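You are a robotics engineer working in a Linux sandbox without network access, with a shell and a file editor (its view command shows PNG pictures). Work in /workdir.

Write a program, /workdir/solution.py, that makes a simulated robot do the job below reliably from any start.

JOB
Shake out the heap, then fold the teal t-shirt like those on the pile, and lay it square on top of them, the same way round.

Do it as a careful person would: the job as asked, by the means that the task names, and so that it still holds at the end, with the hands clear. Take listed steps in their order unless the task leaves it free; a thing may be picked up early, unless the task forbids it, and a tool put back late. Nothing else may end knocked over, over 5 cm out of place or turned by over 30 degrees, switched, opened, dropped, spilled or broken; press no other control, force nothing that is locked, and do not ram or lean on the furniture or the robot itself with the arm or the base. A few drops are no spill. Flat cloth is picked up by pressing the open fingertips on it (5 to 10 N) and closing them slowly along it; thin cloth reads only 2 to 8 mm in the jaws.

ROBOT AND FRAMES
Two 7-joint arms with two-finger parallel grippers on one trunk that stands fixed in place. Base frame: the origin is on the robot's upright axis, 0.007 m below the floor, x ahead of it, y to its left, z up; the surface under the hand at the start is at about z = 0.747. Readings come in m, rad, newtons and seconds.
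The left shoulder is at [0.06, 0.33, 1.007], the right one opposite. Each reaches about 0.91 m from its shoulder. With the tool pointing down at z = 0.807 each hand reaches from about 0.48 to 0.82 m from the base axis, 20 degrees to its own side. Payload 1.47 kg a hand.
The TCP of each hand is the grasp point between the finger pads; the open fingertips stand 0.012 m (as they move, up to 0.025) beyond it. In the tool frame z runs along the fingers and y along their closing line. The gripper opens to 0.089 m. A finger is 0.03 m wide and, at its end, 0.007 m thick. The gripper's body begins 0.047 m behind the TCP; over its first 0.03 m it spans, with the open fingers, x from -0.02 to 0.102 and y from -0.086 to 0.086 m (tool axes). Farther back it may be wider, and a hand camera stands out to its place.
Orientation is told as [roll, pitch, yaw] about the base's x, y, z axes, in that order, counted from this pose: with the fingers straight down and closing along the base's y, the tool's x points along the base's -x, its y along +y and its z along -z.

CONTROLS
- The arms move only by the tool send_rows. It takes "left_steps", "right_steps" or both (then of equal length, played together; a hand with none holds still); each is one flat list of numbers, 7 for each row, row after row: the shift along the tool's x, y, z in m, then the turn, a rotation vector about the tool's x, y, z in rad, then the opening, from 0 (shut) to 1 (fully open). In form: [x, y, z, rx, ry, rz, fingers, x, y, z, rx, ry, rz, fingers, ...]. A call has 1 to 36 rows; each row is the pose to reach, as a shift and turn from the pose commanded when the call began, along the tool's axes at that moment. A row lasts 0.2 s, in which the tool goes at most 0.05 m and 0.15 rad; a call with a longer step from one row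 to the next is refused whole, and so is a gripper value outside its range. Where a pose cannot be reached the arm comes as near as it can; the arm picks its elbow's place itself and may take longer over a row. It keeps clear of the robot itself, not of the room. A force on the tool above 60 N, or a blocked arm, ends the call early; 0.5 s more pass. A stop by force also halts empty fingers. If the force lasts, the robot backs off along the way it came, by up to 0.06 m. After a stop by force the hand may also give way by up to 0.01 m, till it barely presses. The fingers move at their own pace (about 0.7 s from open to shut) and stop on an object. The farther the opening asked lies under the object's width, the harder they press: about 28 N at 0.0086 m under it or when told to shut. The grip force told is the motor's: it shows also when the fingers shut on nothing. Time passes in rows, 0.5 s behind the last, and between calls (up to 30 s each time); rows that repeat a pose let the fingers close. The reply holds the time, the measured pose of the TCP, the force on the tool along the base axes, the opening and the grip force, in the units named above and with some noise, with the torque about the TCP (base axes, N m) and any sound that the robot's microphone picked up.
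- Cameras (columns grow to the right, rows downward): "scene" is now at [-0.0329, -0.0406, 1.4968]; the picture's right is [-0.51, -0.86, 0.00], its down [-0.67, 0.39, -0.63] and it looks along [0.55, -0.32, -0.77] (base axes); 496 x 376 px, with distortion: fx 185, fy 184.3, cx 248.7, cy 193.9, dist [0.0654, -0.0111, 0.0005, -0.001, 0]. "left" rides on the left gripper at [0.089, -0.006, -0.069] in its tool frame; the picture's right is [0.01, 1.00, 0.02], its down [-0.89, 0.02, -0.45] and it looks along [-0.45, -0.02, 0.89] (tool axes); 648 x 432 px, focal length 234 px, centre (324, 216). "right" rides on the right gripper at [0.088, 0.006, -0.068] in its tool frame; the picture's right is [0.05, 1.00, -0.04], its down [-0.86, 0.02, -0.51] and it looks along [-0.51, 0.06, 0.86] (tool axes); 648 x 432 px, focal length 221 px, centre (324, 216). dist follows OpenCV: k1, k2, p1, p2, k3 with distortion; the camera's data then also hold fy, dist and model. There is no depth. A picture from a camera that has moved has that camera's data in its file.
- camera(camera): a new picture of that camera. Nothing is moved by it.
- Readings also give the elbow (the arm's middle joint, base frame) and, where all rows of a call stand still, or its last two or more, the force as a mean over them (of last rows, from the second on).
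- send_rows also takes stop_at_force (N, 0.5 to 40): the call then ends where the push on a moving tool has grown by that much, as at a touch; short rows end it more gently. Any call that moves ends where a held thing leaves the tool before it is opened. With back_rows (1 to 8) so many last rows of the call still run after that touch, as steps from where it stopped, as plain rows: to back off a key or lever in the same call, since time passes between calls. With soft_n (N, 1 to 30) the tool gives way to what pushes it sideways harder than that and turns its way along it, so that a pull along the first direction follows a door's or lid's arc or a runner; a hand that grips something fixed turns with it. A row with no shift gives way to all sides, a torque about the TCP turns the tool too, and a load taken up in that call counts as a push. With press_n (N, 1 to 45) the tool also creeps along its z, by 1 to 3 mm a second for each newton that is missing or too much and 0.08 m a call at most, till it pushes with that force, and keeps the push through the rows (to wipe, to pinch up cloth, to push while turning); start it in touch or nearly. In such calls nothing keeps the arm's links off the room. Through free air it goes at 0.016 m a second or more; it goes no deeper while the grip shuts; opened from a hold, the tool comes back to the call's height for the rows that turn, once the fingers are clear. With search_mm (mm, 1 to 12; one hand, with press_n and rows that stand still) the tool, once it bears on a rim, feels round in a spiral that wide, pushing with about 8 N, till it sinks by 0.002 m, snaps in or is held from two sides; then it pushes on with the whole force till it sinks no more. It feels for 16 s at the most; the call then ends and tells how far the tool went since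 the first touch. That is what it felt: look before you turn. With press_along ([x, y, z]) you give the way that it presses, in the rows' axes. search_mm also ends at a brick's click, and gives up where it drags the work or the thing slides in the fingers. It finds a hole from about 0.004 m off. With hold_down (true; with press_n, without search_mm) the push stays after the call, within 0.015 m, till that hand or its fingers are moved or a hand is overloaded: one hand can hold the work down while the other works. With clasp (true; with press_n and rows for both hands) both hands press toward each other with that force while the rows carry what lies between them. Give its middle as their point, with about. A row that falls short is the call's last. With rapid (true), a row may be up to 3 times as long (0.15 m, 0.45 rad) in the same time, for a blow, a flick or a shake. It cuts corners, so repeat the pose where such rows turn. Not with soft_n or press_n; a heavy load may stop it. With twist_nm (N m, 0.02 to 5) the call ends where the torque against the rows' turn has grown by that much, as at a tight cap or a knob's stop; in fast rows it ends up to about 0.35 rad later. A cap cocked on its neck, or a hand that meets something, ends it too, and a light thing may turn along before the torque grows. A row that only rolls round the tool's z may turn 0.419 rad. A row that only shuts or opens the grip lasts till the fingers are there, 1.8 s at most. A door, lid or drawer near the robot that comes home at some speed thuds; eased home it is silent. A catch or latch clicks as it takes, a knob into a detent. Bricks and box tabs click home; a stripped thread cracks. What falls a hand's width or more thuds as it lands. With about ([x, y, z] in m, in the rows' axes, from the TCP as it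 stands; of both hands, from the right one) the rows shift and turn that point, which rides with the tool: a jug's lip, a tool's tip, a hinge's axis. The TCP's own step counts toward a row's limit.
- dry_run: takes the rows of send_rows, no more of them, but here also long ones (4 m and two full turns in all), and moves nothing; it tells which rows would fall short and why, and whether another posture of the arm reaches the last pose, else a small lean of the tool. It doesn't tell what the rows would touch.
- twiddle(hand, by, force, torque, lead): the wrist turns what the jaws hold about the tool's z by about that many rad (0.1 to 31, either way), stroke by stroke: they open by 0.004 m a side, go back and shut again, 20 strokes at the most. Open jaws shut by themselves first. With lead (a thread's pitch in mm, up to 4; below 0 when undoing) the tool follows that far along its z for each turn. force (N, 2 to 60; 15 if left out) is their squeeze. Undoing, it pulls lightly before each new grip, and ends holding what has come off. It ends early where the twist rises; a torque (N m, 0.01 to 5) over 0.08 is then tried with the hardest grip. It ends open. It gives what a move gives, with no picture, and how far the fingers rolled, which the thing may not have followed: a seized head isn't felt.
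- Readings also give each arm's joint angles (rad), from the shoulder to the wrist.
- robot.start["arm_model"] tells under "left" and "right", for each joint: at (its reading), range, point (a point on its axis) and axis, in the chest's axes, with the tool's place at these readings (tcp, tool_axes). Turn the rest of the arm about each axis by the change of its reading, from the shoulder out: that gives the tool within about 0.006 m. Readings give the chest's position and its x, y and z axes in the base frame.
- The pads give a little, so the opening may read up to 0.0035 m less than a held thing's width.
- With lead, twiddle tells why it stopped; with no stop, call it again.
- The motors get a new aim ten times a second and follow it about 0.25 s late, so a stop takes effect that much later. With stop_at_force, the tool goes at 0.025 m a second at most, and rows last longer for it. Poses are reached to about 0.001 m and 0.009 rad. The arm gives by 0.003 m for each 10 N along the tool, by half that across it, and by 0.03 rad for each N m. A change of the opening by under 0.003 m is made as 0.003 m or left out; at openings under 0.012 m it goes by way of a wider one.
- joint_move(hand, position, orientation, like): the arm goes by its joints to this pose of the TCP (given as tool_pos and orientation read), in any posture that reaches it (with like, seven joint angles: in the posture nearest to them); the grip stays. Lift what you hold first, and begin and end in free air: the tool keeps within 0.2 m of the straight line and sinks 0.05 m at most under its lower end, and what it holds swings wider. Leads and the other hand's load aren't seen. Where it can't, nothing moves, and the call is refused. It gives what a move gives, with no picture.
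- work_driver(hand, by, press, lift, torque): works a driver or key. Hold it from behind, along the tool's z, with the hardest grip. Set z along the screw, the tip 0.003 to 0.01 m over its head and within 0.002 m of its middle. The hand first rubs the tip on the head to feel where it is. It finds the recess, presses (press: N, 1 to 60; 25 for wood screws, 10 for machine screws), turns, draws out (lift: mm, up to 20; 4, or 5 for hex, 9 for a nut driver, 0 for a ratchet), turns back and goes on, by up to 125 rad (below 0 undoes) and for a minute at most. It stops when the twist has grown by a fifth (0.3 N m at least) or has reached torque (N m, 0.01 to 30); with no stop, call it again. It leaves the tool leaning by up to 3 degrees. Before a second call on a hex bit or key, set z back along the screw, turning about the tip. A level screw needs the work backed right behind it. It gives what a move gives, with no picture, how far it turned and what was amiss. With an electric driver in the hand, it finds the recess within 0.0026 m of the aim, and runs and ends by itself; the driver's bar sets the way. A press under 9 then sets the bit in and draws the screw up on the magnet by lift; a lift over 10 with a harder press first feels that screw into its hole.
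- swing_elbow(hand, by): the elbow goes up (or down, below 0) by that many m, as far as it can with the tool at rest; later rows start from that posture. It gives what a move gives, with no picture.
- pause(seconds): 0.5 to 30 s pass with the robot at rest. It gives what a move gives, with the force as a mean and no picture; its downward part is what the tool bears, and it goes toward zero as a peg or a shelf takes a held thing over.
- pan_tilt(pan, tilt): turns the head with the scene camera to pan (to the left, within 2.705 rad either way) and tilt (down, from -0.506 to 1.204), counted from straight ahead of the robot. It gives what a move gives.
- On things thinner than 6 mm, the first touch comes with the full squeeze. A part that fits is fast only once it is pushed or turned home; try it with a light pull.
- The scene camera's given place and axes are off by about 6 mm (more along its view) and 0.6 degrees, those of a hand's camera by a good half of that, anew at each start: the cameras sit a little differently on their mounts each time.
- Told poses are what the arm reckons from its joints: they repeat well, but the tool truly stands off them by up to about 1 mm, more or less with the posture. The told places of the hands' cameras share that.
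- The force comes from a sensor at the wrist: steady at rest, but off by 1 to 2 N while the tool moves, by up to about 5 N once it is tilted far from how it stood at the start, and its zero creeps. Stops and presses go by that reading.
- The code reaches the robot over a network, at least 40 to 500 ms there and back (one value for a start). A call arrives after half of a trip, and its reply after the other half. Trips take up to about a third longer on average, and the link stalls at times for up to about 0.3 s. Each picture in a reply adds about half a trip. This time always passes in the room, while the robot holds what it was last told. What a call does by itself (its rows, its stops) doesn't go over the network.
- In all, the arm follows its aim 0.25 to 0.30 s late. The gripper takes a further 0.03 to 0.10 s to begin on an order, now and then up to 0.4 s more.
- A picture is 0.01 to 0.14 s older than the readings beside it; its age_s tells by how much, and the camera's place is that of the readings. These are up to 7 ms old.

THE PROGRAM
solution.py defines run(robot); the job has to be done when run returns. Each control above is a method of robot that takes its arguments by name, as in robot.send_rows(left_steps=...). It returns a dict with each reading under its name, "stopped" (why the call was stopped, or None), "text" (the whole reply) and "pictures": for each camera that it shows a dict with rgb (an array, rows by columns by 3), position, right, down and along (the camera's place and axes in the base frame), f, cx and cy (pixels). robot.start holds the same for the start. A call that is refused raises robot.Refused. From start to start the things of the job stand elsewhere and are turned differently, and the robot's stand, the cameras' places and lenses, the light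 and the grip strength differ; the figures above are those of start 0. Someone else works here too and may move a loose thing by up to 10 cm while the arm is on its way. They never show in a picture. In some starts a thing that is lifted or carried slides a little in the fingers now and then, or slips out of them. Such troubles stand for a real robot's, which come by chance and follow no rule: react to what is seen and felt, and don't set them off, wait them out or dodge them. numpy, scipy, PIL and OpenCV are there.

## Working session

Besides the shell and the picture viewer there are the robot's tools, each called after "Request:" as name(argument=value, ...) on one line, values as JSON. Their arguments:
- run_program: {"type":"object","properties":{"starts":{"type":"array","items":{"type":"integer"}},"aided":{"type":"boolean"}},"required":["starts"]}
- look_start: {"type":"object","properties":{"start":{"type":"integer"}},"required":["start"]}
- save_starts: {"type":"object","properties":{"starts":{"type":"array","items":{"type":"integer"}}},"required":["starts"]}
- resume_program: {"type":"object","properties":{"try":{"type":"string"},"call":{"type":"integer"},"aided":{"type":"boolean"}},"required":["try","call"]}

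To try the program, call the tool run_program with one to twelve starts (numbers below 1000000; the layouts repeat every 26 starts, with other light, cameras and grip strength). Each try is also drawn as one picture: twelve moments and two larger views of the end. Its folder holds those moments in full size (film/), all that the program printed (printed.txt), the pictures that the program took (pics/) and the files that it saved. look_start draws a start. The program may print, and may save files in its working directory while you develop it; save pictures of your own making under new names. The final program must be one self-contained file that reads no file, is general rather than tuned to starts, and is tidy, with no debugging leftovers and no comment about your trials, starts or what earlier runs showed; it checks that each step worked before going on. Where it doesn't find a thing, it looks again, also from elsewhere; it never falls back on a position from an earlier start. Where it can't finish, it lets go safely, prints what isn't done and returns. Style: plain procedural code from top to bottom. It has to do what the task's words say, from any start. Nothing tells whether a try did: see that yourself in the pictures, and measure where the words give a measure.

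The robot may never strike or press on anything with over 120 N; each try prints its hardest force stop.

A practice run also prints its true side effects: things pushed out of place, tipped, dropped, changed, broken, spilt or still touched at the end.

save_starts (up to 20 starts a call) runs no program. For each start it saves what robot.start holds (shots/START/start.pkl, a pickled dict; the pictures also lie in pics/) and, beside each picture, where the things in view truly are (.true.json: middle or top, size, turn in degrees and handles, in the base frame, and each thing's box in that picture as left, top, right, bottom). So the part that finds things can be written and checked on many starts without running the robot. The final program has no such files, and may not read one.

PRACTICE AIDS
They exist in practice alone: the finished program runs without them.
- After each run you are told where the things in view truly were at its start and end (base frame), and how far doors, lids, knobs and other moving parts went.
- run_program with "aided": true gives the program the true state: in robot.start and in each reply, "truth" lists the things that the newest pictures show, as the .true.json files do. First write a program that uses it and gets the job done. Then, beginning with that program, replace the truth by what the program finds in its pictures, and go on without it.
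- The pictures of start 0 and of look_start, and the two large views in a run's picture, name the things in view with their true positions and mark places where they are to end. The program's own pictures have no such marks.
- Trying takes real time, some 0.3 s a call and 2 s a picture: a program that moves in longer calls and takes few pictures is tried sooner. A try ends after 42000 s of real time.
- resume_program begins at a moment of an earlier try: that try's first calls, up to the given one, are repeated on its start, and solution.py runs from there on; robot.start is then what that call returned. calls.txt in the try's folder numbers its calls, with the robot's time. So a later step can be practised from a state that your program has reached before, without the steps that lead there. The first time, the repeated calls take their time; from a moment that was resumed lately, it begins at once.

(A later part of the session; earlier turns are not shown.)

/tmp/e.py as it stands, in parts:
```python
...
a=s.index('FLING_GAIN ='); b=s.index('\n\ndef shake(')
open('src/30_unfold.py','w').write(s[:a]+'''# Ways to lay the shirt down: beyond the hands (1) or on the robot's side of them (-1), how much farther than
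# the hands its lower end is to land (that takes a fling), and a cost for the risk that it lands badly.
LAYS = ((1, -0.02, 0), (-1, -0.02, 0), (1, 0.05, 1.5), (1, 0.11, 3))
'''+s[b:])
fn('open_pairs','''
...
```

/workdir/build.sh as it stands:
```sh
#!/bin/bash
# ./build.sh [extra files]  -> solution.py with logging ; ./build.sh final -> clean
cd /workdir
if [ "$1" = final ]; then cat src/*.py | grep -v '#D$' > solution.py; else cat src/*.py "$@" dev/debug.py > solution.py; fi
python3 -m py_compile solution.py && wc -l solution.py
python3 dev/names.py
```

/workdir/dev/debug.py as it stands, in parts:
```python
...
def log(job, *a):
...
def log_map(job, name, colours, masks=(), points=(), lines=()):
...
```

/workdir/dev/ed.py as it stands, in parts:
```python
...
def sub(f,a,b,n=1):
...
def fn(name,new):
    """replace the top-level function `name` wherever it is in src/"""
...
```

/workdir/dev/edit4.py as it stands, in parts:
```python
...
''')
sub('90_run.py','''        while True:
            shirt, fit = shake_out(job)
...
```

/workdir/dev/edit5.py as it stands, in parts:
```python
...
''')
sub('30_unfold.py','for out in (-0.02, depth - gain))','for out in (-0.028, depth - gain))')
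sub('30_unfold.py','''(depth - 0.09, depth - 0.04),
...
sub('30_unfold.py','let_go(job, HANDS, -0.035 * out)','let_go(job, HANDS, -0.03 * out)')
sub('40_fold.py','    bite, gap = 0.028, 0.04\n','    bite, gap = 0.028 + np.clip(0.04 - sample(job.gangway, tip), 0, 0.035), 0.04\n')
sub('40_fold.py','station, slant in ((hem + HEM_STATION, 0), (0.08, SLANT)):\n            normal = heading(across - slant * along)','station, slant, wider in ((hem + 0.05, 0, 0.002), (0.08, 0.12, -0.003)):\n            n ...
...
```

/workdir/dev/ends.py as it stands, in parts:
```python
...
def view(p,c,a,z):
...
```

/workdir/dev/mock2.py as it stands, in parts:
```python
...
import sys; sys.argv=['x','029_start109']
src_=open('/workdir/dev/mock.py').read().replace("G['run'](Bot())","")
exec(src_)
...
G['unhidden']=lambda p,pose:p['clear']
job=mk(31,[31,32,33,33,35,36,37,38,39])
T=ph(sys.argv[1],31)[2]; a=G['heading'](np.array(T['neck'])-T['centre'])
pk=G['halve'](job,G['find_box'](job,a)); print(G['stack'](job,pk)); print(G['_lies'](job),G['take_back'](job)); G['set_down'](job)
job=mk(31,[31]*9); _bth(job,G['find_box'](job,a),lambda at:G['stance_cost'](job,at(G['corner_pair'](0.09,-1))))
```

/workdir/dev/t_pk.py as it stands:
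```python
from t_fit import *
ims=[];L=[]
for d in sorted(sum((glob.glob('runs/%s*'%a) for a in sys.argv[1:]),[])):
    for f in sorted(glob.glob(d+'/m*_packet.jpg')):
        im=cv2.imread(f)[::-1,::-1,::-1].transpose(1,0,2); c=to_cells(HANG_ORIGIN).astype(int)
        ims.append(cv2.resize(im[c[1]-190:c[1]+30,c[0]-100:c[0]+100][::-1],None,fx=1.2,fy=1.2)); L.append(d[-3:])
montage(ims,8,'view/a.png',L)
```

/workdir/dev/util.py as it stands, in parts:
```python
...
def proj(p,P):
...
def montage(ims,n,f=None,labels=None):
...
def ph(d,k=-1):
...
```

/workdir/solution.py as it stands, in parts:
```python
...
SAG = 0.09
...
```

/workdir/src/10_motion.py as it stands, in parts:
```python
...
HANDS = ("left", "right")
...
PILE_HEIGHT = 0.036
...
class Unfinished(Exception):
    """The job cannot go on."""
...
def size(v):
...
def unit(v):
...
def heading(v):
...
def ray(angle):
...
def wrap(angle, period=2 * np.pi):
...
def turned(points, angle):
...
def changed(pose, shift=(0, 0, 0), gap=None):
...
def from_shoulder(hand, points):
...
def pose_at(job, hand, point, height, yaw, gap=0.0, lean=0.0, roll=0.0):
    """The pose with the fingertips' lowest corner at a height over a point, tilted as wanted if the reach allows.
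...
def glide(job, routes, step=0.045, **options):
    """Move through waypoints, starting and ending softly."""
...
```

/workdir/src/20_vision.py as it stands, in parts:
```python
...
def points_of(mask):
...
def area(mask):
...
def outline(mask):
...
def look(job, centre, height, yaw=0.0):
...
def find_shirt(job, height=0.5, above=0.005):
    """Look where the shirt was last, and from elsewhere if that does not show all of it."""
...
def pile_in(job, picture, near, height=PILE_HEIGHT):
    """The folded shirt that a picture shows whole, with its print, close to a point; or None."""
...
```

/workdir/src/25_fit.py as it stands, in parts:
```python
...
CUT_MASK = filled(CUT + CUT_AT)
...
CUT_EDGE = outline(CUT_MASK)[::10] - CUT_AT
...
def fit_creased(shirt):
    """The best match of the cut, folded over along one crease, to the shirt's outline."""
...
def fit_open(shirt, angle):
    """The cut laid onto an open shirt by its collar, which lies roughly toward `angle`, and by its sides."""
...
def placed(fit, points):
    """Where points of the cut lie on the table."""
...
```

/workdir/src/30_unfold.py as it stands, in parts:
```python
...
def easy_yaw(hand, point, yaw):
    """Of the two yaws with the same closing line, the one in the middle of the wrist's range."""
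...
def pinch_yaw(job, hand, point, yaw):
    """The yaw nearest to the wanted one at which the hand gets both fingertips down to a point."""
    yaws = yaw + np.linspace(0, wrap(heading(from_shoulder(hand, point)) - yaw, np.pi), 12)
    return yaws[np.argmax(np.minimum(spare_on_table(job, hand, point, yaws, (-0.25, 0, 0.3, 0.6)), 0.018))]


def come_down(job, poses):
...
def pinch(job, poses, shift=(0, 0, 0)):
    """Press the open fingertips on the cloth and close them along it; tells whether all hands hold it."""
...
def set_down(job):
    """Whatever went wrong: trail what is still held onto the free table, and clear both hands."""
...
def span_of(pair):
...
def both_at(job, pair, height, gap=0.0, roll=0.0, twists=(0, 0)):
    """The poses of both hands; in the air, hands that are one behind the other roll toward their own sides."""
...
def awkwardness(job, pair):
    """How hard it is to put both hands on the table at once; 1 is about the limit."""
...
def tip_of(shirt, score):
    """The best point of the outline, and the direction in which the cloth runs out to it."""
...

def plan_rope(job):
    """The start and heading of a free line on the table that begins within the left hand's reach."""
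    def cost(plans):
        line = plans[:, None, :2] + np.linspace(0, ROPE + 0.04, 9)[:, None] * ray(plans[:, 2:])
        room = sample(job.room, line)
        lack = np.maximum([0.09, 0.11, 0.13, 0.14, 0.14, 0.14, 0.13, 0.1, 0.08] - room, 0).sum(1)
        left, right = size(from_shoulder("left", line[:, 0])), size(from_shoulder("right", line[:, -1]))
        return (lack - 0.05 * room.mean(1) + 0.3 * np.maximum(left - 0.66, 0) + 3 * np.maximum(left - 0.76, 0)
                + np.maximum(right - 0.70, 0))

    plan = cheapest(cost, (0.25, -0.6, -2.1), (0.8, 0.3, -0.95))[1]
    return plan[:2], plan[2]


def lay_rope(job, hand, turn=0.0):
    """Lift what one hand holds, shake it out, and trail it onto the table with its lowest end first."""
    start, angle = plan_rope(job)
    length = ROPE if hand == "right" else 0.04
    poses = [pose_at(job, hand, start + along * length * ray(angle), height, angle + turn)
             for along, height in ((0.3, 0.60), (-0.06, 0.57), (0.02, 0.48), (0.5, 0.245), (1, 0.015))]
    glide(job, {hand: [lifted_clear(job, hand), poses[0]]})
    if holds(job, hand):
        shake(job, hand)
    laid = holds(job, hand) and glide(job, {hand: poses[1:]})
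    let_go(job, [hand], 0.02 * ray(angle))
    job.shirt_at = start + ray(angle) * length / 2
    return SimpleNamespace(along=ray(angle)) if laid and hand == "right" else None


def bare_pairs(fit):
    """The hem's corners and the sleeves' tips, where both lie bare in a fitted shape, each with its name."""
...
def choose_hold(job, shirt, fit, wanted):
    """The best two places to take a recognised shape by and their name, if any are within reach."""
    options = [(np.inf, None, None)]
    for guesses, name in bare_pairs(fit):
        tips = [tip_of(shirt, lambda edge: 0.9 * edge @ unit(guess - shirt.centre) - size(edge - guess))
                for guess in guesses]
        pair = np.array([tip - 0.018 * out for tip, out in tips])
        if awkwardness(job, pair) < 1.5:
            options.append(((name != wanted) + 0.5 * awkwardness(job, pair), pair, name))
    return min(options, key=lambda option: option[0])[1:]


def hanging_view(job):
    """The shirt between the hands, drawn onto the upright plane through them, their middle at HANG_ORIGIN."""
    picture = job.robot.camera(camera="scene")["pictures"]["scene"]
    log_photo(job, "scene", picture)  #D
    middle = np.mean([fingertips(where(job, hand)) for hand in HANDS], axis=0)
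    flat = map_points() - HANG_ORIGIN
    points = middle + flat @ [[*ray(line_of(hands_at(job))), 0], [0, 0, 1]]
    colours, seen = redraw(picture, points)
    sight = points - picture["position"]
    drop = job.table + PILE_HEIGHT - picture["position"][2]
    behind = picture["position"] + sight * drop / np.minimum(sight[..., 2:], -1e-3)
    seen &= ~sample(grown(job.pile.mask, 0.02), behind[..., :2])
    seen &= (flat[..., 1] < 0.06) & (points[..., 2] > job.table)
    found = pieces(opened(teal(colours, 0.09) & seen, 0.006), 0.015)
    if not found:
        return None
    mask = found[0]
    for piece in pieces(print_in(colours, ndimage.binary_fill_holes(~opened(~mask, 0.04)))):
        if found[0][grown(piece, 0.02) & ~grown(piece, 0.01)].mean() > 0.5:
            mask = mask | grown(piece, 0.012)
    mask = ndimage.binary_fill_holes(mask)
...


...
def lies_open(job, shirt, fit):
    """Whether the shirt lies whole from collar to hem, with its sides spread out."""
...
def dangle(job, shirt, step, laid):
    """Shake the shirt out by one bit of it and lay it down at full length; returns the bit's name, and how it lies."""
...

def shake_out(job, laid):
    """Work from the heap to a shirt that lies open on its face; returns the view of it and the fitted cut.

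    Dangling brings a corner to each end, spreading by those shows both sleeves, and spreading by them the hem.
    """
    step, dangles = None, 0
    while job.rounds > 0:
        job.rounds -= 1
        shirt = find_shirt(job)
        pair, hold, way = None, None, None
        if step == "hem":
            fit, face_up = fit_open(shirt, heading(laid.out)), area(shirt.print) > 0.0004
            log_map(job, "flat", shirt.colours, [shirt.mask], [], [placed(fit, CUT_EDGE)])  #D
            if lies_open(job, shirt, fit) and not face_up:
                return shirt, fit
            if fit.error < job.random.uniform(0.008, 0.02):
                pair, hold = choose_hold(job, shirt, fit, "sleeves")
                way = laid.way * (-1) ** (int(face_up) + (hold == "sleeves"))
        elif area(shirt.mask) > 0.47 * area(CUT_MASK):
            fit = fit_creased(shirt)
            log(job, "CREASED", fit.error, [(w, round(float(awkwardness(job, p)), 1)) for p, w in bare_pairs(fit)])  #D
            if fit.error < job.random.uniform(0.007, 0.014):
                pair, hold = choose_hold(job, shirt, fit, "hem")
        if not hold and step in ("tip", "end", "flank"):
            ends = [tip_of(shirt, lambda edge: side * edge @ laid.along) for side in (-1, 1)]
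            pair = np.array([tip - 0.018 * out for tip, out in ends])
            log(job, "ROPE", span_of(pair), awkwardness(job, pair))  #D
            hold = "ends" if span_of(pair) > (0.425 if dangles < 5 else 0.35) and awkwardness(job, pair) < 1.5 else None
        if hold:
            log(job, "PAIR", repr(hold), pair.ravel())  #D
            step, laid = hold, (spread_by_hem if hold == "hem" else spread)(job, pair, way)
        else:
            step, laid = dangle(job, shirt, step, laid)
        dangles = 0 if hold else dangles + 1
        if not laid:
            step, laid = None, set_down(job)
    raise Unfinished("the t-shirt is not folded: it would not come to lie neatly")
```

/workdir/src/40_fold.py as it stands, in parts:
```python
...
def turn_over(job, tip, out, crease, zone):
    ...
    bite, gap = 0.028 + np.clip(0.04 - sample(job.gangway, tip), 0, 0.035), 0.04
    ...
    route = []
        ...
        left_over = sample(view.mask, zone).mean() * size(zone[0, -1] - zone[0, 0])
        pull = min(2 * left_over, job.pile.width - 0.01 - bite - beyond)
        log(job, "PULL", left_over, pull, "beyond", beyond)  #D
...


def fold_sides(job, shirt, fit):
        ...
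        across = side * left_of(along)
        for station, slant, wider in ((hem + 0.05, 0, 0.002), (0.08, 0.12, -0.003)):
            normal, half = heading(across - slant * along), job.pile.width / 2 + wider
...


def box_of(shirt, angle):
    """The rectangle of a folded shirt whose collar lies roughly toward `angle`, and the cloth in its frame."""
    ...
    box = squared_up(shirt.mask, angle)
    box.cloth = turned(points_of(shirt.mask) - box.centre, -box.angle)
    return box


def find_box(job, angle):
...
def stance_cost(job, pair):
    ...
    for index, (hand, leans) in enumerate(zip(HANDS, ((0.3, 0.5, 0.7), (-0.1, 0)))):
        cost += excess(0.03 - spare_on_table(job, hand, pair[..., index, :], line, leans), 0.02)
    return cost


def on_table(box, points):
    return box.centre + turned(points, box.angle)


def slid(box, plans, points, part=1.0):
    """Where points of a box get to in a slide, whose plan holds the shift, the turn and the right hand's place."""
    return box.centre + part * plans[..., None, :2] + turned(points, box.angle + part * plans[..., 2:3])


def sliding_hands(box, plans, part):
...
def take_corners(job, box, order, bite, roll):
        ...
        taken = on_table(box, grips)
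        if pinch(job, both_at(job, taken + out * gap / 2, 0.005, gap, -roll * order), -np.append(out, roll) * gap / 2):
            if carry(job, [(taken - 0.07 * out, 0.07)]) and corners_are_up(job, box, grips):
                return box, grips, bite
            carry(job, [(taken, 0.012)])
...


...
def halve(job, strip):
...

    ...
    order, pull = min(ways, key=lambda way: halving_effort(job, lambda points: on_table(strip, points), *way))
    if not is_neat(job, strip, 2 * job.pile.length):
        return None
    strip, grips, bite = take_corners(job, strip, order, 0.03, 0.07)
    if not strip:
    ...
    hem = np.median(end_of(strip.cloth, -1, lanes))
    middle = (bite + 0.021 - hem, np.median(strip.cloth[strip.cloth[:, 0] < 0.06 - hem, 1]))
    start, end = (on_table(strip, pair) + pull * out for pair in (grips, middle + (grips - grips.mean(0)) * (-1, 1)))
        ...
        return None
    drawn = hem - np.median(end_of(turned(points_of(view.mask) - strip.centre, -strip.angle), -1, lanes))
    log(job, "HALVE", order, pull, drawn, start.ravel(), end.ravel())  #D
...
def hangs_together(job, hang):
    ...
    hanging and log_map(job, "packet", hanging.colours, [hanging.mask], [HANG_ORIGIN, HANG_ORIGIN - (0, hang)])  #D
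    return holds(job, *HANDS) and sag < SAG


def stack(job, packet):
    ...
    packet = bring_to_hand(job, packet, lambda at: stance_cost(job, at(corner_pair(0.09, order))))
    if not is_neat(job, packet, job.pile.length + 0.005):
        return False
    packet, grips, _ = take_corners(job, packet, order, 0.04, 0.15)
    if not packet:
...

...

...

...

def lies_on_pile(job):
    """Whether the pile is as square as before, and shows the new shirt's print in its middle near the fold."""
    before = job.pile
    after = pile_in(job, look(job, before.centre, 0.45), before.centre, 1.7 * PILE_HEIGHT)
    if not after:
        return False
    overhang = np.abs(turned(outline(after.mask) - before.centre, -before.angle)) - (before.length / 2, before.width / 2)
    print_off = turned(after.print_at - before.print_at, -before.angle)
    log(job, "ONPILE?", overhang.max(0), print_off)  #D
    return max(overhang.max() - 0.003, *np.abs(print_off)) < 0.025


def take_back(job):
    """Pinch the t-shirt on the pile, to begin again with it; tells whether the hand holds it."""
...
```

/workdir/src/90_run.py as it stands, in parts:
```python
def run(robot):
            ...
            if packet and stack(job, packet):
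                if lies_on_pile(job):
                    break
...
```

```bash
cd /workdir && python3 - <<'E'
import sys; sys.path.insert(0,'dev')
from util import *
ims=[];L=[]
for s in (161,162,163,165,166):
    job,p,T=ph(f'032_start{s}'); c=proj(p,T['centre'])[0].astype(int)
    ims.append(cv2.resize(np.pad(p['rgb'],((80,80),(80,80),(0,0)))[c[1]:c[1]+160,c[0]:c[0]+160],(380,380),interpolation=cv2.INTER_CUBIC));L.append(s)
for s in (161,162,163,165,166):
    job,p,T=ph(f'032_start{s}'); p=ph(f'032_start{s}',-2)[1]; c=proj(p,T['centre'])[0].astype(int)
    im=cv2.imread(sorted(glob.glob(f'runs/032_start{s}/film/*'))[-1])[...,::-1]; k=im.shape[1]/496; c=(c*k).astype(int); h=int(40*k)
    print(im.shape,sorted(glob.glob(f'runs/032_start{s}/film/*'))[-1])
    ims.append(cv2.resize(im[c[1]-h:c[1]+h,c[0]-h:c[0]+h],(380,380),interpolation=cv2.INTER_CUBIC));L.append(s)
montage(ims,5,'view/a.png',L)
E
```

```text
(400, 640, 3) runs/032_start161/film/11_483s.png
(400, 640, 3) runs/032_start162/film/11_508s.png
(400, 640, 3) runs/032_start163/film/11_570s.png
(400, 640, 3) runs/032_start165/film/11_415s.png
(400, 640, 3) runs/032_start166/film/11_527s.png
```

View /workdir/view/a.png

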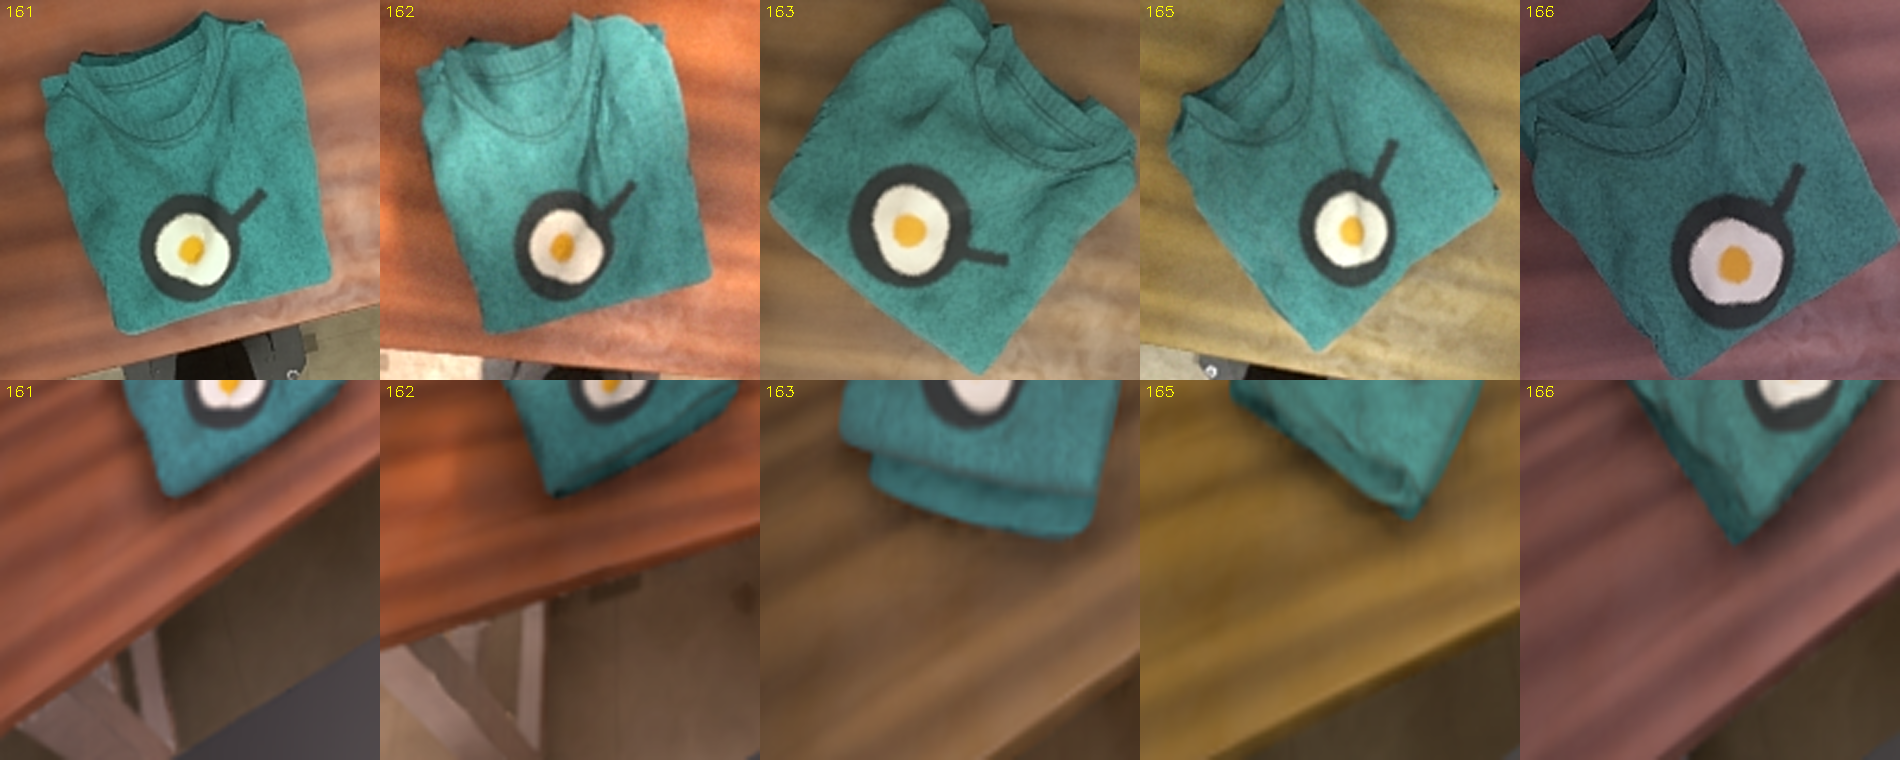

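```bash
cd /workdir && python3 - <<'E'
import sys; sys.path.insert(0,'dev')
from util import *
for s in (157,158,161,162,163,165,166):
    job=ph(f'032_start{s}')[0]; out=[]
    for l in open(f'runs/032_start{s}/log.txt'):
        m=re.search(r"'top_z': ([\d.]+)",l)
        if m: z=float(m.group(1))-job.table
        if 'OPEN?' in l: out=['O%d'%(1000*z)]
        if ' AIM ' in l: out.append('%d'%(1000*z))
        if 'HALVE' in l: out.append('|')
        if 'ONPILE' in l: out.append('P%d'%(1000*z-40))
    print(s,*out, [l.split('ALIGN')[1][:24] for l in open(f'runs/032_start{s}/log.txt') if 'ALIGN' in l])
E
python3 dev/t_pk.py 032; cp view/a.png view/b.png; python3 dev/sides.py 032_start157 032_start158 032_start165 032_start167
```

```text
157 O32 44 | 43 P43 [' [-0.006 -0.002 -0.001] ']
158 O34 41 | 43 P37 [' [-0.007 -0.    -0.002] ']
161 O35 38 38 | 47 41 33 P34 [' [-0.002 -0.002 -0.008] ']
162 O34 54 | 43 41 39 P34 [' [ 0.002 -0.    -0.001] ']
163 O33 41 41 | 43 40 34 P39 [' [-0.001  0.004 -0.006] ']
165 O34 40 41 | 47 50 P43 [' [-0.003  0.003 -0.002] ']
166 O39 42 | 45 42 31 P35 [' [-0.004  0.006  0.004] ']
```

View /workdir/view/a.png

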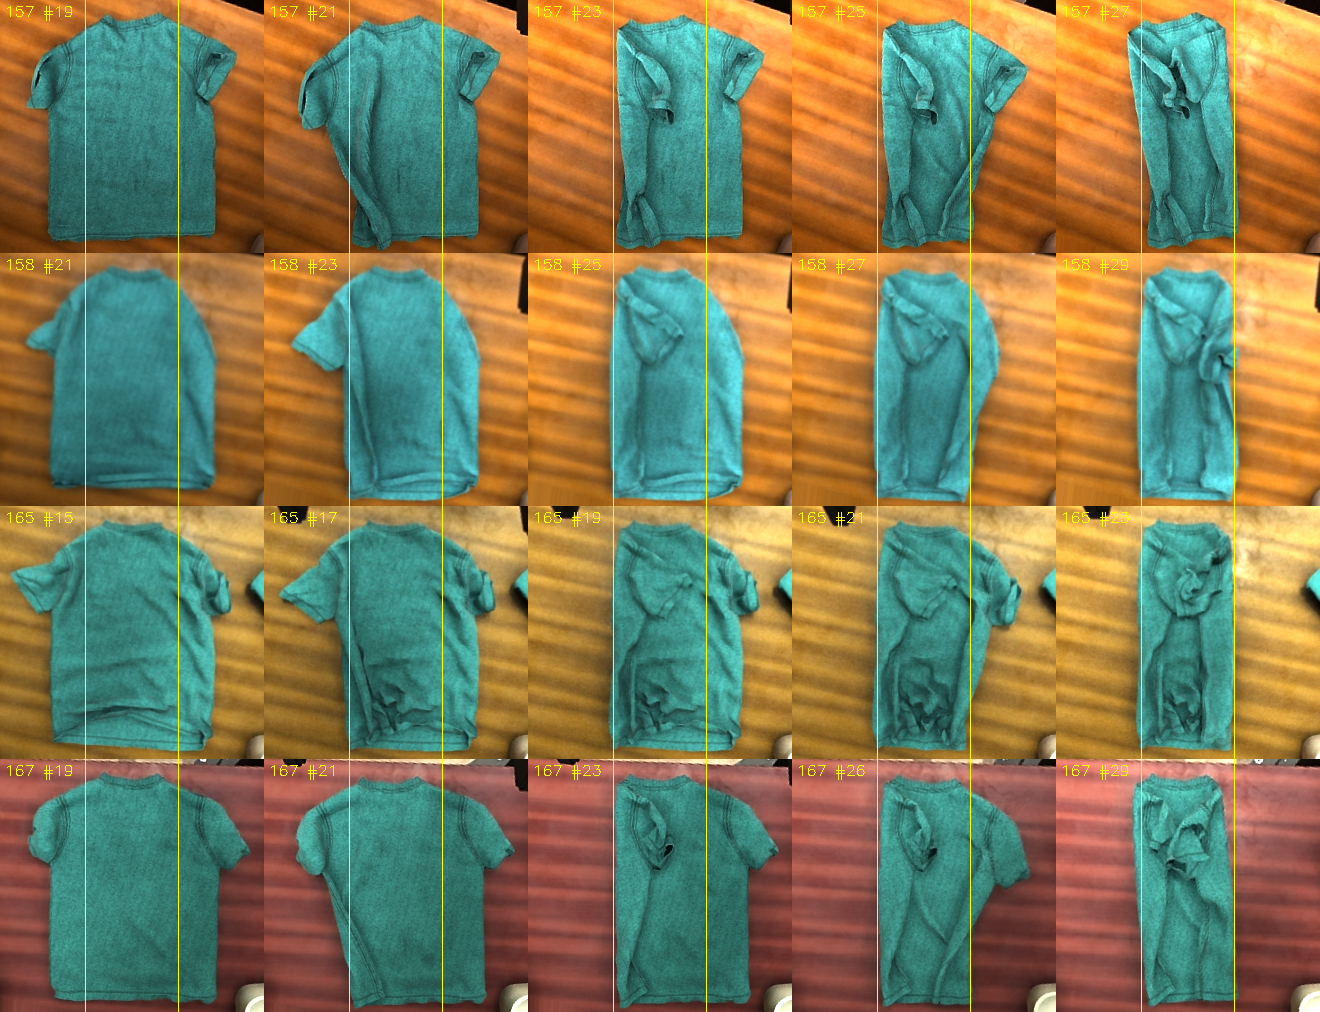

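View /workdir/view/b.png

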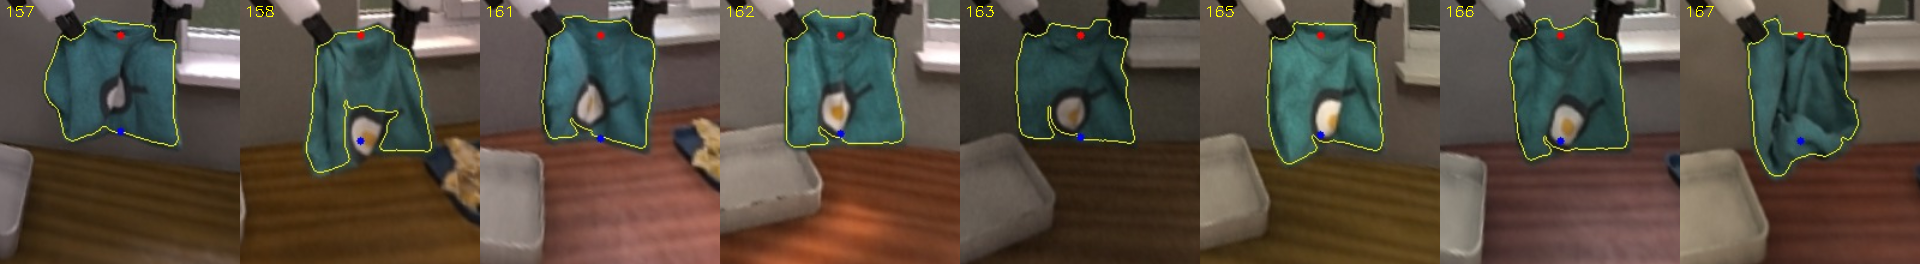

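```bash
cd /workdir && for s in 131 137; do sed -n '/RESULT/,$p' runs/030_start$s/log.txt | cut -c1-130 | head -6; done; grep PULL runs/032_start157/log.txt | cut -c1-90; MARK=1 python3 dev/seq.py 1 6 0.3 030_start131:41 030_start137:38 032_start157:10,11 032_start158:13 032_start161:12;  sed -n '/photo 10 /,/photo 11 /p' runs/032_start157/log.txt | cut -c1-250
```

```text
[184 539/5324] RESULT False
[185 542/5330]  mv r [ 0.523  0.105  0.839 -0.594 -0.004 -0.002] F[0.2, 0.2, -0.6] g40.0:0  
[186 555/5537]  mv r [ 0.525  0.108  0.794 -0.594  0.009  0.005] F[0.3, -0.3, 7.1] g6.4:5 {'press_n': 7} 
[186 555/5537] TAKEBACK True
[187 559/5622]  mv r [ 0.446 -0.304  1.372 -1.834  0.274 -0.045] F[0.2, -0.1, -1.4] g2.9:26  
[188 562/5650]  mv r [ 0.445 -0.305  1.373 -1.84   0.272 -0.043] F[-0.1, -0.4, -1.6] g2.9:26 {'rapid': True} 
[155 454/4149] RESULT True
[156 459/4166]  mv r [ 0.457 -0.052  0.84   1.011 -0.001 -0.002] F[-0.5, 0.4, 0.6] g40.0:0  
[157 474/4460]  mv r [ 0.457 -0.051  0.798  0.999 -0.001 -0.002] F[-0.9, 0.5, 6.5] g4.4:3 {'press_n': 7} 
[157 474/4460] TAKEBACK True
[158 480/4564]  mv r [ 0.423 -0.374  1.371 -1.416  0.245  0.   ] F[-0.4, 0.3, 0.1] g2.0:28  
[159 484/4607]  mv r [ 0.423 -0.374  1.371 -1.414  0.246  0.001] F[-0.6, 0.5, 0.0] g2.0:27 {'rapid': True} 
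[104 362/3502] PULL 0.0 0.0 beyond 0.04142340217192314
[111 379/3680] PULL 0.0 0.0 beyond 0.06819893831188373
[118 395/3855] PULL 0.0032000000000000028 0.0064000000000000055 beyond 0.03755083185846641
[126 414/4061] PULL 0.015199999999999993 0.030399999999999986 beyond 0.0722003467651581
[44 136/1153] photo 10 right {'own_corners': [[0.457, -0.395, 0.749], [0.468, -0.201, 0.756], [0.428, -0.305, 0.752], [0.389, -0.604, 0.749]], 'neck': [0.365, -0.501, 0.758], 'lies_open': 0.52, 'top_z': 0.791}
[44 136/1153] MOVED? [ 0.001 -0.   ]
[44 136/1153] CREASED 0.006857841130001014 [('sleeves', 0.0), ('sleeves', 552.4)]
[44 136/1153] PAIR 'sleeves' [ 0.469 -0.217  0.363 -0.632]
[45 143/1170]  mv l [ 0.468 -0.216  0.781 -1.817  0.002  0.   ] F[-0.3, 0.1, 0.2] g39.6:0 r [ 0.364 -0.633  0.781 -1.817  0.     0.002] F[0.4, -0.3, 0.2] g40.0:0  
[46 152/1360]  mv l [ 0.47  -0.219  0.776 -1.822  0.004 -0.006] F[0.0, -0.9, 6.7] g7.8:4 r [ 0.365 -0.633  0.775 -1.826  0.009 -0.002] F[1.2, 0.3, 7.3] g7.0:4 {'press_n': 7} 
[47 156/1435]  mv l [ 0.494 -0.025  1.311 -1.571  0.35  -0.234] F[0.0, -0.4, -0.6] g6.7:3 r [ 0.498 -0.416  1.309 -1.566  0.15   0.001] F[0.0, 0.0, -0.3] g4.4:28  
[48 160/1502]  mv l [ 0.494  0.032  1.315 -1.571  0.268 -0.239] F[0.1, -0.3, 0.0] g0.0:16 r [ 0.496 -0.478  1.312 -1.57   0.188 -0.061] F[0.4, -0.6, -0.3] g4.4:28 {'stop_at_force': 1.5} !! stopped in row 4 (right hand): the force on the tool changed 
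[49 162/1535]  mv l [ 0.494  0.032  1.315 -1.571  0.269 -0.237] F[-0.1, 0.0, -0.1] g40.0:0  
[50 167/1617]  mv l [ 0.38   0.5    1.119  0.485 -0.001 -0.003] F[-0.3, -0.2, 0.3] g86.6:0  
[51 169/1659]  mv r [ 0.434 -0.316  1.376 -1.812  0.257  0.058] F[0.2, 0.0, -0.5] g4.4:28  
[52 172/1719]  mv r [ 0.435 -0.316  1.376 -1.812  0.257  0.058] F[0.2, -0.3, -0.7] g4.4:28 {'rapid': True} 
[53 178/1810]  mv r [ 0.361 -0.639  0.788 -1.816  0.004 -0.003] F[0.3, 0.6, 0.0] g4.4:28  
[54 181/1834]  mv r [ 0.356 -0.658  0.858 -1.816  0.004 -0.003] F[0.3, 0.1, 0.0] g29.6:0  
[55 184/1836]  mv r [ 0.421 -0.501  1.15  -0.442 -0.002  0.001] F[0.4, -0.3, -0.3] g86.9:0  
[56 187/1838]  mv r [ 0.35  -0.414  1.161 -0.001  0.292  0.002] F[0.0, -0.5, 0.0] g86.9:0  
[57 187/1839] photo 11 right {'own_corners': [[0.512, -0.363, 0.767], [0.497, -0.193, 0.751], [0.434, -0.307, 0.749], [0.374, -0.608, 0.749]], 'neck': [0.414, -0.495, 0.754], 'lies_open': 0.38, 'top_z': 0.801}
```

View /workdir/view/a.png

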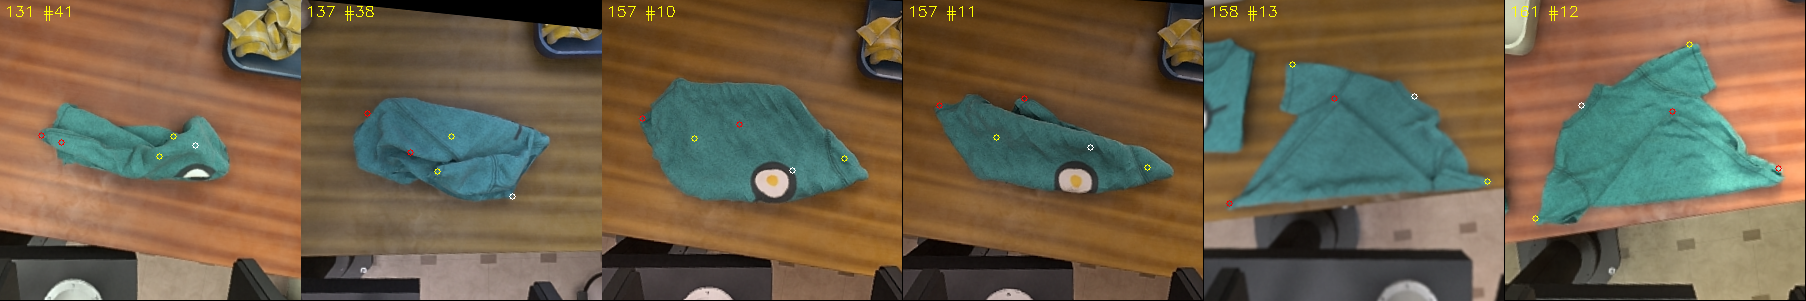

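```bash
cd /workdir && grep -h -A2 -E "photo 13 " runs/032_start158/log.txt | grep CREASED; grep -h -A2 -E "photo 12 " runs/032_start161/log.txt | grep CREASED; cp -r src old/src_032 && cat > dev/edit6.py <<'E'
import sys; sys.path.insert(0,'/workdir/dev')
from ed import *
sub('30_unfold.py','wrap(heading(from_shoulder(hand, point)) - yaw, np.pi), 12)','wrap(heading(from_shoulder(hand, point)) - yaw), 16)')
sub('30_unfold.py','SimpleNamespace(along=ray(angle)) if','SimpleNamespace(along=ray(angle), out=np.zeros(2), way=0) if')
sub('30_unfold.py','''def plan_rope(job):''','''def grip_by(shirt, score):
    tip, out = tip_of(shirt, score)
    return tip - 0.018 * out


def plan_rope(job):''')
sub('30_unfold.py','''        tips = [tip_of(shirt, lambda edge: 0.9 * edge @ unit(guess - shirt.centre) - size(edge - guess))
                for guess in guesses]
        pair = np.array([tip - 0.018 * out for tip, out in tips])
''','''        pair = np.array([grip_by(shirt, lambda edge: 0.9 * edge @ unit(guess - shirt.centre) - size(edge - guess))
                         for guess in guesses])
''')
sub('30_unfold.py','''def hanging_view(job):''','''def choose_ends(job, shirt, laid, shortest):
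    """Two places to take an unknown shape by: both ends of a rope, or else one end and what hung lowest."""
    left, low, right = (grip_by(shirt, lambda edge: edge @ toward)
                        for toward in (-laid.along - 0.4 * laid.out, laid.out, laid.along - 0.4 * laid.out))
    pairs = np.array([(left, low), (low, right)] if laid.way else [(left, right)])
    spans = span_of(pairs) * (awkwardness(job, pairs) < 1.5)
    log(job, "ROPE", *span_of(pairs), awkwardness(job, pairs))  #D
    return (pairs[np.argmax(spans)], "ends") if spans.max() > shortest else (None, None)


def hanging_view(job):''')
fn('shake_out','''
def shake_out(job, laid):
    """Work from the heap to a shirt that lies open on its face; returns the view of it and the fitted cut.

    Dangling brings a corner to each end, spreading by those shows both sleeves, and spreading by them the hem.
    """
    step, dangles, guesses = None, 0, 0
    while job.rounds > 0:
        job.rounds -= 1
        shirt = find_shirt(job)
        pair, hold, way = None, None, None
        if step == "hem":
            fit, face_up = fit_open(shirt, heading(laid.out)), area(shirt.print) > 0.0004
            log_map(job, "flat", shirt.colours, [shirt.mask], [], [placed(fit, CUT_EDGE)])  #D
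            if lies_open(job, shirt, fit) and not face_up:
                return shirt, fit
            if fit.error < job.random.uniform(0.008, 0.02):
                pair, hold = choose_hold(job, shirt, fit, "sleeves")
                way = laid.way * (-1) ** (int(face_up) + (hold == "sleeves"))
        elif laid and area(shirt.mask) > 0.47 * area(CUT_MASK):
            fit = fit_creased(shirt)
            log(job, "CREASED", fit.error, [(w, round(float(awkwardness(job, p)), 1)) for p, w in bare_pairs(fit)])  #D
            if fit.error < job.random.uniform(0.007, 0.014):
                pair, hold = choose_hold(job, shirt, fit, "hem")
        if laid and not hold and guesses < 3:
            pair, hold = choose_ends(job, shirt, laid, np.interp(dangles, (0, 1, EAGER, EAGER + 4), (0.25, 0.425, 0.42, 0.35)))
        if hold:
            log(job, "PAIR", repr(hold), pair.ravel())  #D
            step, laid = hold, (spread_by_hem if hold == "hem" else spread)(job, pair, way)
        else:
            step, laid = dangle(job, shirt, step, laid)
        dangles, guesses = (0, guesses + (hold == "ends")) if hold else (dangles + 1, 0)
        if not laid:
            step, laid = None, set_down(job)
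    raise Unfinished("the t-shirt is not folded: it would not come to lie neatly")
''')
sub('30_unfold.py','(0, 1, EAGER, EAGER + 4), (0.25, 0.425, 0.42, 0.35)','(0, 1, 6), (0.25, LEAST, 0.35)')
fn('holds','''
def holds(job, *hands, least=0.00015):
    return all(job.gap[hand] == 0 and job.reply[hand + "_finger_gap"] > least for hand in hands)
''')
sub('40_fold.py','''        if pinch(job, both_at(job, taken + out * gap / 2, 0.005, gap, -roll * order), -np.append(out, roll) * gap / 2):
''','''        pinch(job, both_at(job, taken + out * gap / 2, 0.005, gap, -roll * order), -np.append(out, roll) * gap / 2)
        if holds(job, *HANDS, least=0.0012):
''')
sub('40_fold.py','pull = min(2 * left_over,','pull = min(1.6 * left_over,')
sub('40_fold.py','(0.08, 0.12, -0.003)','(0.08, 0.17, -0.005)')
sub('40_fold.py','bite + 0.021 - hem','bite + 0.013 - hem')
sub('40_fold.py','order, 0.03, 0.07)','order, BITE, 0.07)')
sub('40_fold.py','sag < SAG','sag < 0.07')
sub('40_fold.py','''    box.cloth = turned(points_of(shirt.mask) - box.centre, -box.angle)
''','''    box.cloth, box.print = in_box(box, points_of(shirt.mask)), in_box(box, points_of(shirt.print))
''')
fn('on_table','')
sub('40_fold.py','''def box_of(shirt, angle):''','''def on_table(box, points):
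    return box.centre + turned(points, box.angle)


def in_box(box, points):
    return turned(points - box.centre, -box.angle)


def box_of(shirt, angle):''')
sub('40_fold.py','turned(points_of(view.mask) - strip.centre, -strip.angle)','in_box(strip, points_of(view.mask))')
fn('is_neat','''
def pat(job, box, spots, height):
    """Press a folded shirt flat at spots in its frame."""
    yaw = easy_yaw("right", box.centre, box.angle + np.pi / 2)
    poses = [pose_at(job, "right", spot, height, pinch_yaw(job, "right", spot, yaw), 0.03)
             for spot in on_table(box, spots)]
    if come_down(job, {"right": poses[0]}):
        glide(job, {"right": [changed(pose, (0, 0, rise)) for pose in poses for rise in (0.05, 0.05, 0, 0, 0.05)][3:]})


def is_neat(job, box, length):
    """Whether a folded shirt is square, of the wanted size, and has nothing sticking out."""
    sticking_out = (np.abs(box.cloth) - (box.length / 2, box.width / 2)).max()
    flaws = (abs(box.length - length) / (0.08 * length), abs(box.width - job.pile.width - 0.004) / 0.021,
             sticking_out / 0.012, (1 - area(box.mask) / (box.length * box.width)) / 0.13)
    log(job, "NEAT?", np.array(flaws), box.length, box.width)  #D
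    return max(flaws) < leeway_of(job)


def print_is_in_place(job, printed):
    """Whether the print's points, in a packet's frame, lie where the pile has them."""
    log(job, "PRINT?", len(printed) and printed.mean(0) - in_box(job.pile, job.pile.print_at))  #D
    return len(printed) and all(np.abs(printed.mean(0) - in_box(job.pile, job.pile.print_at)) < (0.04, 0.022))
''')
sub('40_fold.py','''    if not is_neat(job, packet, job.pile.length + 0.005):
        return False
''','''    if not (is_neat(job, packet, job.pile.length + 0.003) and print_is_in_place(job, packet.print)):
        take_back(job, packet, 0.008)
        return False
''')
sub('40_fold.py','''    if not is_neat(job, strip, 2 * job.pile.length):
''','''    if not is_neat(job, strip, 2 * job.pile.length):
        take_back(job, strip, 0.008)
''')
fn('lies_on_pile','''
def lies_on_pile(job):
    """Whether the pile is as square as before, and shows the new shirt's print in the old place."""
    before = job.pile
    after = pile_in(job, look(job, before.centre, 0.45), before.centre, 1.6 * PILE_HEIGHT)
    if not after:
        return False
    overhang = np.abs(in_box(before, outline(after.mask))) - (before.length / 2, before.width / 2)
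    log(job, "ONPILE?", overhang.max(0), turned(after.print_at - before.print_at, -before.angle))  #D
    return overhang.max() < 0.027 and print_is_in_place(job, in_box(before, after.print_at[None]))
''')
fn('take_back','''
def take_back(job, box, height):
    """Pinch a badly folded shirt by its top layers, to begin again with it; tells whether the hand holds it."""
    spot = on_table(box, (0.2 * box.length, 0))
    yaw = pinch_yaw(job, "right", spot, easy_yaw("right", spot, box.angle + np.pi / 2))
    return any(pinch(job, {"right": pose_at(job, "right", spot, height, yaw, gap)}) for gap in (0.035, 0.06))
''')
sub('90_run.py','''                if lies_on_pile(job):''','''                pat(job, job.pile, [(x, y) for x in (0.065, 0, -0.065) for y in (-0.055, 0, 0.055)], PILE_HEIGHT + 0.016)
                if lies_on_pile(job):''')
sub('90_run.py','take_back(job)','take_back(job, job.pile, PILE_HEIGHT + 0.025)')
E
python3 dev/edit6.py && cat > dev/variant.py <<'E'
import os as _os
ROUNDS = 13
_S = int((_os.getcwd().split('start') + ['1'])[1])
LEAST = (0.39, 0.43)[_S % 3 == 0]
BITE = (0.038, 0.038)[_S % 2]
def leeway_of(job):
    return 1.0 if job.rounds > 3 else 1.4
_halve = halve
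def halve(job, strip):
    job.rounds -= 3
    if _S % 2:
        log(job, "BEFOREPAT", strip.width)
        pat(job, strip, [(x, y) for y in (-0.07, 0.07) for x in (0.02, 0.085, 0.15)], 0.004)
        strip = find_box(job, strip.angle)
    return _halve(job, strip)
_stack = stack
def stack(job, packet):
    ok = _stack(job, packet)
    if ok:
        lies_on_pile(job)
    return ok
E
./build.sh dev/variant.py; sed -i "s/print(G\['_lies'\](job),G\['take_back'\](job))/print(G['take_back'](job,job.pile,0.06))/; s/mk(31,\[31,32,33,33/mk(31,[31,31,32,33,33/" dev/mock2.py; python3 dev/mock2.py; python3 dev/mock.py 032_start168;  grep -v " mv " /tmp/mock/log.txt | grep -v -E "photo|MOVED" | cut -c1-150 | tail -24
```

```text
[57 179/1732] CREASED 0.0032638466805026004 [('sleeves', 271.5), ('sleeves', 0.0)]
[47 130/1030] CREASED 0.002578964220991331 [('sleeves', 2.2), ('sleeves', 476.3)]
1531 solution.py
True
True
Not done: the t-shirt is not folded: it would not come to lie neatly
[87 0/6] LAY 0.0018593991584198825 [ 0.607 -0.296] -1.7052216374684368 way -1 gain -0.02 depth 0.18999999999999995 span 0.5353495018911577 [2.569 0.00
[93 0/6] ROPE 0.32603401594713666 0.2588445613830013 [0.004 6.286]
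[93 0/6] PAIR 'ends' [ 0.639 -0.095  0.454 -0.362]
[99 0/6] HANG span 0.4365054995801528 open 0.4143115346697338 error 0.014191419906398927 print 0.0 ['hem', 'hem', 'sleeves', 'sleeves']
[99 0/7] LAY 0.0007494207360997656 [ 0.628 -0.247] -1.6573654168963736 way -1 gain -0.02 depth 0.18999999999999995 span 0.42450549958015277 [2.567 0.0
[105 0/7] ROPE 0.2014815661699072 0.22100424168745336 [0.289 0.534]
[105 0/7] SINGLE tip [ 0.548 -0.236] 0.028406318301234912
[114 0/7] ROPE 0.4539277881051594 [0.]
[114 0/7] PAIR 'ends' [ 0.59  -0.092  0.597 -0.545]
[120 0/8] HANG span 0.5701913713906549 open 0.4130518129039325 error 0.014880429944798896 print 0.0 ['sleeves', 'sleeves']
[120 0/8] LAY 1.0000000056853977 [ 0.597 -0.264] -1.570557886075668 way -1 gain -0.02 depth 0.18799999999999994 span 0.5581913713906549 [1.032 1.    2
[126 0/8] ROPE 0.30576754005803314 0.3223238542488569 [0.    0.729]
[126 0/8] PAIR 'ends' [ 0.456 -0.262  0.663 -0.509]
[132 0/9] HANG span 0.43501944977591056 open 0.4133530507174937 error 0.014274274869995818 print 0.0 ['hem', 'hem', 'sleeves', 'sleeves']
[132 0/10] LAY 0.0007664245519688475 [ 0.628 -0.249] -1.658342003556736 way -1 gain -0.02 depth 0.18999999999999995 span 0.42301944977591055 [2.543 0.
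[138 0/10] ROPE 0.28621868464749367 0.21806307697399868 [0.214 1.898]
[138 0/10] PAIR 'ends' [ 0.685 -0.14   0.498 -0.357]
[144 0/10] HANG span 0.3986218131806851 open 0.4161463468068792 error 0.01401394473829535 print 0.0 ['hem', 'hem', 'sleeves', 'sleeves']
[144 0/11] LAY 0.00031784120504989234 [ 0.637 -0.231] -1.6271737340649983 way -1 gain -0.02 depth 0.19199999999999984 span 0.3866218131806851 [2.56  0
[150 0/11] SINGLE tip [ 0.482 -0.35 ] 0.015181399881839752
[159 0/11] ROPE 0.4195526697115089 [0.013]
[159 0/11] PAIR 'ends' [ 0.629 -0.128  0.606 -0.547]
[165 0/12] HANG span 0.5322482652385626 open 0.41296965713659767 error 0.014350734698336478 print 0.0 ['hem', 'hem', 'sleeves', 'sleeves']
[165 0/12] LAY 0.001800784958170663 [ 0.606 -0.288] -1.7045895415208998 way -1 gain -0.02 depth 0.18999999999999995 span 0.5202482652385626 [2.57  0.0
```

```bash
cd /workdir && ls runs | tail -2 && cat dev/variant.py src/90_run.py && grep -n "LEAST\|BITE\|def choose_ends\|def pat\|def in_box" src/*.py && ./build.sh dev/variant.py && python3 dev/mock2.py && grep -v " mv " /tmp/mock/log.txt | grep -v -E "photo|MOVED" | cut -c1-150
```

```text
032_start167
032_start168
import os as _os
ROUNDS = 13
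_S = int((_os.getcwd().split('start') + ['1'])[1])
LEAST = (0.39, 0.43)[_S % 3 == 0]
BITE = (0.038, 0.038)[_S % 2]
def leeway_of(job):
    return 1.0 if job.rounds > 3 else 1.4
_halve = halve
def halve(job, strip):
    job.rounds -= 3
    if _S % 2:
        log(job, "BEFOREPAT", strip.width)
        pat(job, strip, [(x, y) for y in (-0.07, 0.07) for x in (0.02, 0.085, 0.15)], 0.004)
        strip = find_box(job, strip.angle)
    return _halve(job, strip)
_stack = stack
def stack(job, packet):
    ok = _stack(job, packet)
    if ok:
        lies_on_pile(job)
    return ok


def run(robot):
    job = SimpleNamespace(robot=robot, reply=robot.start, table=NOMINAL_TABLE, rounds=ROUNDS,
                          random=np.random.default_rng(0), lens_shift=dict.fromkeys(HANDS, np.zeros(3)),
                          yaw=dict.fromkeys(HANDS, 0.0), gap=dict.fromkeys(HANDS, FULL_GAP))
    job.mount = camera_mount(job, "right")
    try:
        for hand in HANDS:
            unwind(job, hand, rest_pose(hand))
        job.reply = robot.pan_tilt(pan=float(heading(SHOW_AT)), tilt=0.65)
        survey(job)
        laid = None
        while True:
            shirt, fit = shake_out(job, laid)
            packet = halve(job, box_of(fold_sides(job, shirt, fit), fit.angle))
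            if packet and stack(job, packet):
                pat(job, job.pile, [(x, y) for x in (0.065, 0, -0.065) for y in (-0.055, 0, 0.055)], PILE_HEIGHT + 0.016)
                if lies_on_pile(job):
                    break
                if job.rounds < 6 or not take_back(job, job.pile, PILE_HEIGHT + 0.025):
                    raise Unfinished("the t-shirt does not lie square on the pile")
            laid = set_down(job)
    except (Unfinished, robot.Refused) as trouble:
        print("Not done:", trouble)
    set_down(job)
src/30_unfold.py:208:def choose_ends(job, shirt, laid, shortest):
src/30_unfold.py:425:            pair, hold = choose_ends(job, shirt, laid, np.interp(dangles, (0, 1, 6), (0.25, LEAST, 0.35)))
src/40_fold.py:57:def in_box(box, points):
src/40_fold.py:155:def pat(job, box, spots, height):
src/40_fold.py:249:    strip, grips, bite = take_corners(job, strip, order, BITE, 0.07)
1531 solution.py
True
True
[3 0/0] BEFOREPAT 0.192670256249071
[9 0/1] NEAT? [0.395 0.522 0.372 1.087] 0.41289925141490763 0.192670256249071
[13 0/1] UP? left 0.0 1.0
[14 0/1] UP? right 0.0 1.0
[16 0/1] HALVE -1 0.09 0.016094801357654676 [ 0.284 -0.277  0.299 -0.414] [ 0.594 -0.242  0.597 -0.38 ]
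[22 0/1] NEAT? [0.413 0.223 0.31  0.708] 0.20904469879714493 0.18639083175545623
[22 0/1] PRINT? [-0.018 -0.006]
[26 0/1] UP? left 0.0 1.0
[27 0/1] UP? right 0.0 1.0
[29 0/1] TOGETHER? 0 None None
[35 0/1] PILE [0.417 0.011] 0.20173538852196904 0.2287181306022258 0.1898521381760101 print [0.351 0.006]
[35 0/1] ONPILE? [0.025 0.01 ] [-0.034 -0.004]
[35 0/1] PRINT? [-0.034 -0.004]
[3 0/2] AIM 0.0001124185378095653 8.978620806617078e-05 [ 0.541 -0.312] -3.0779560076328005 0.41289925141490763 0.192670256249071 [ 0.001  0.    -0.03
```

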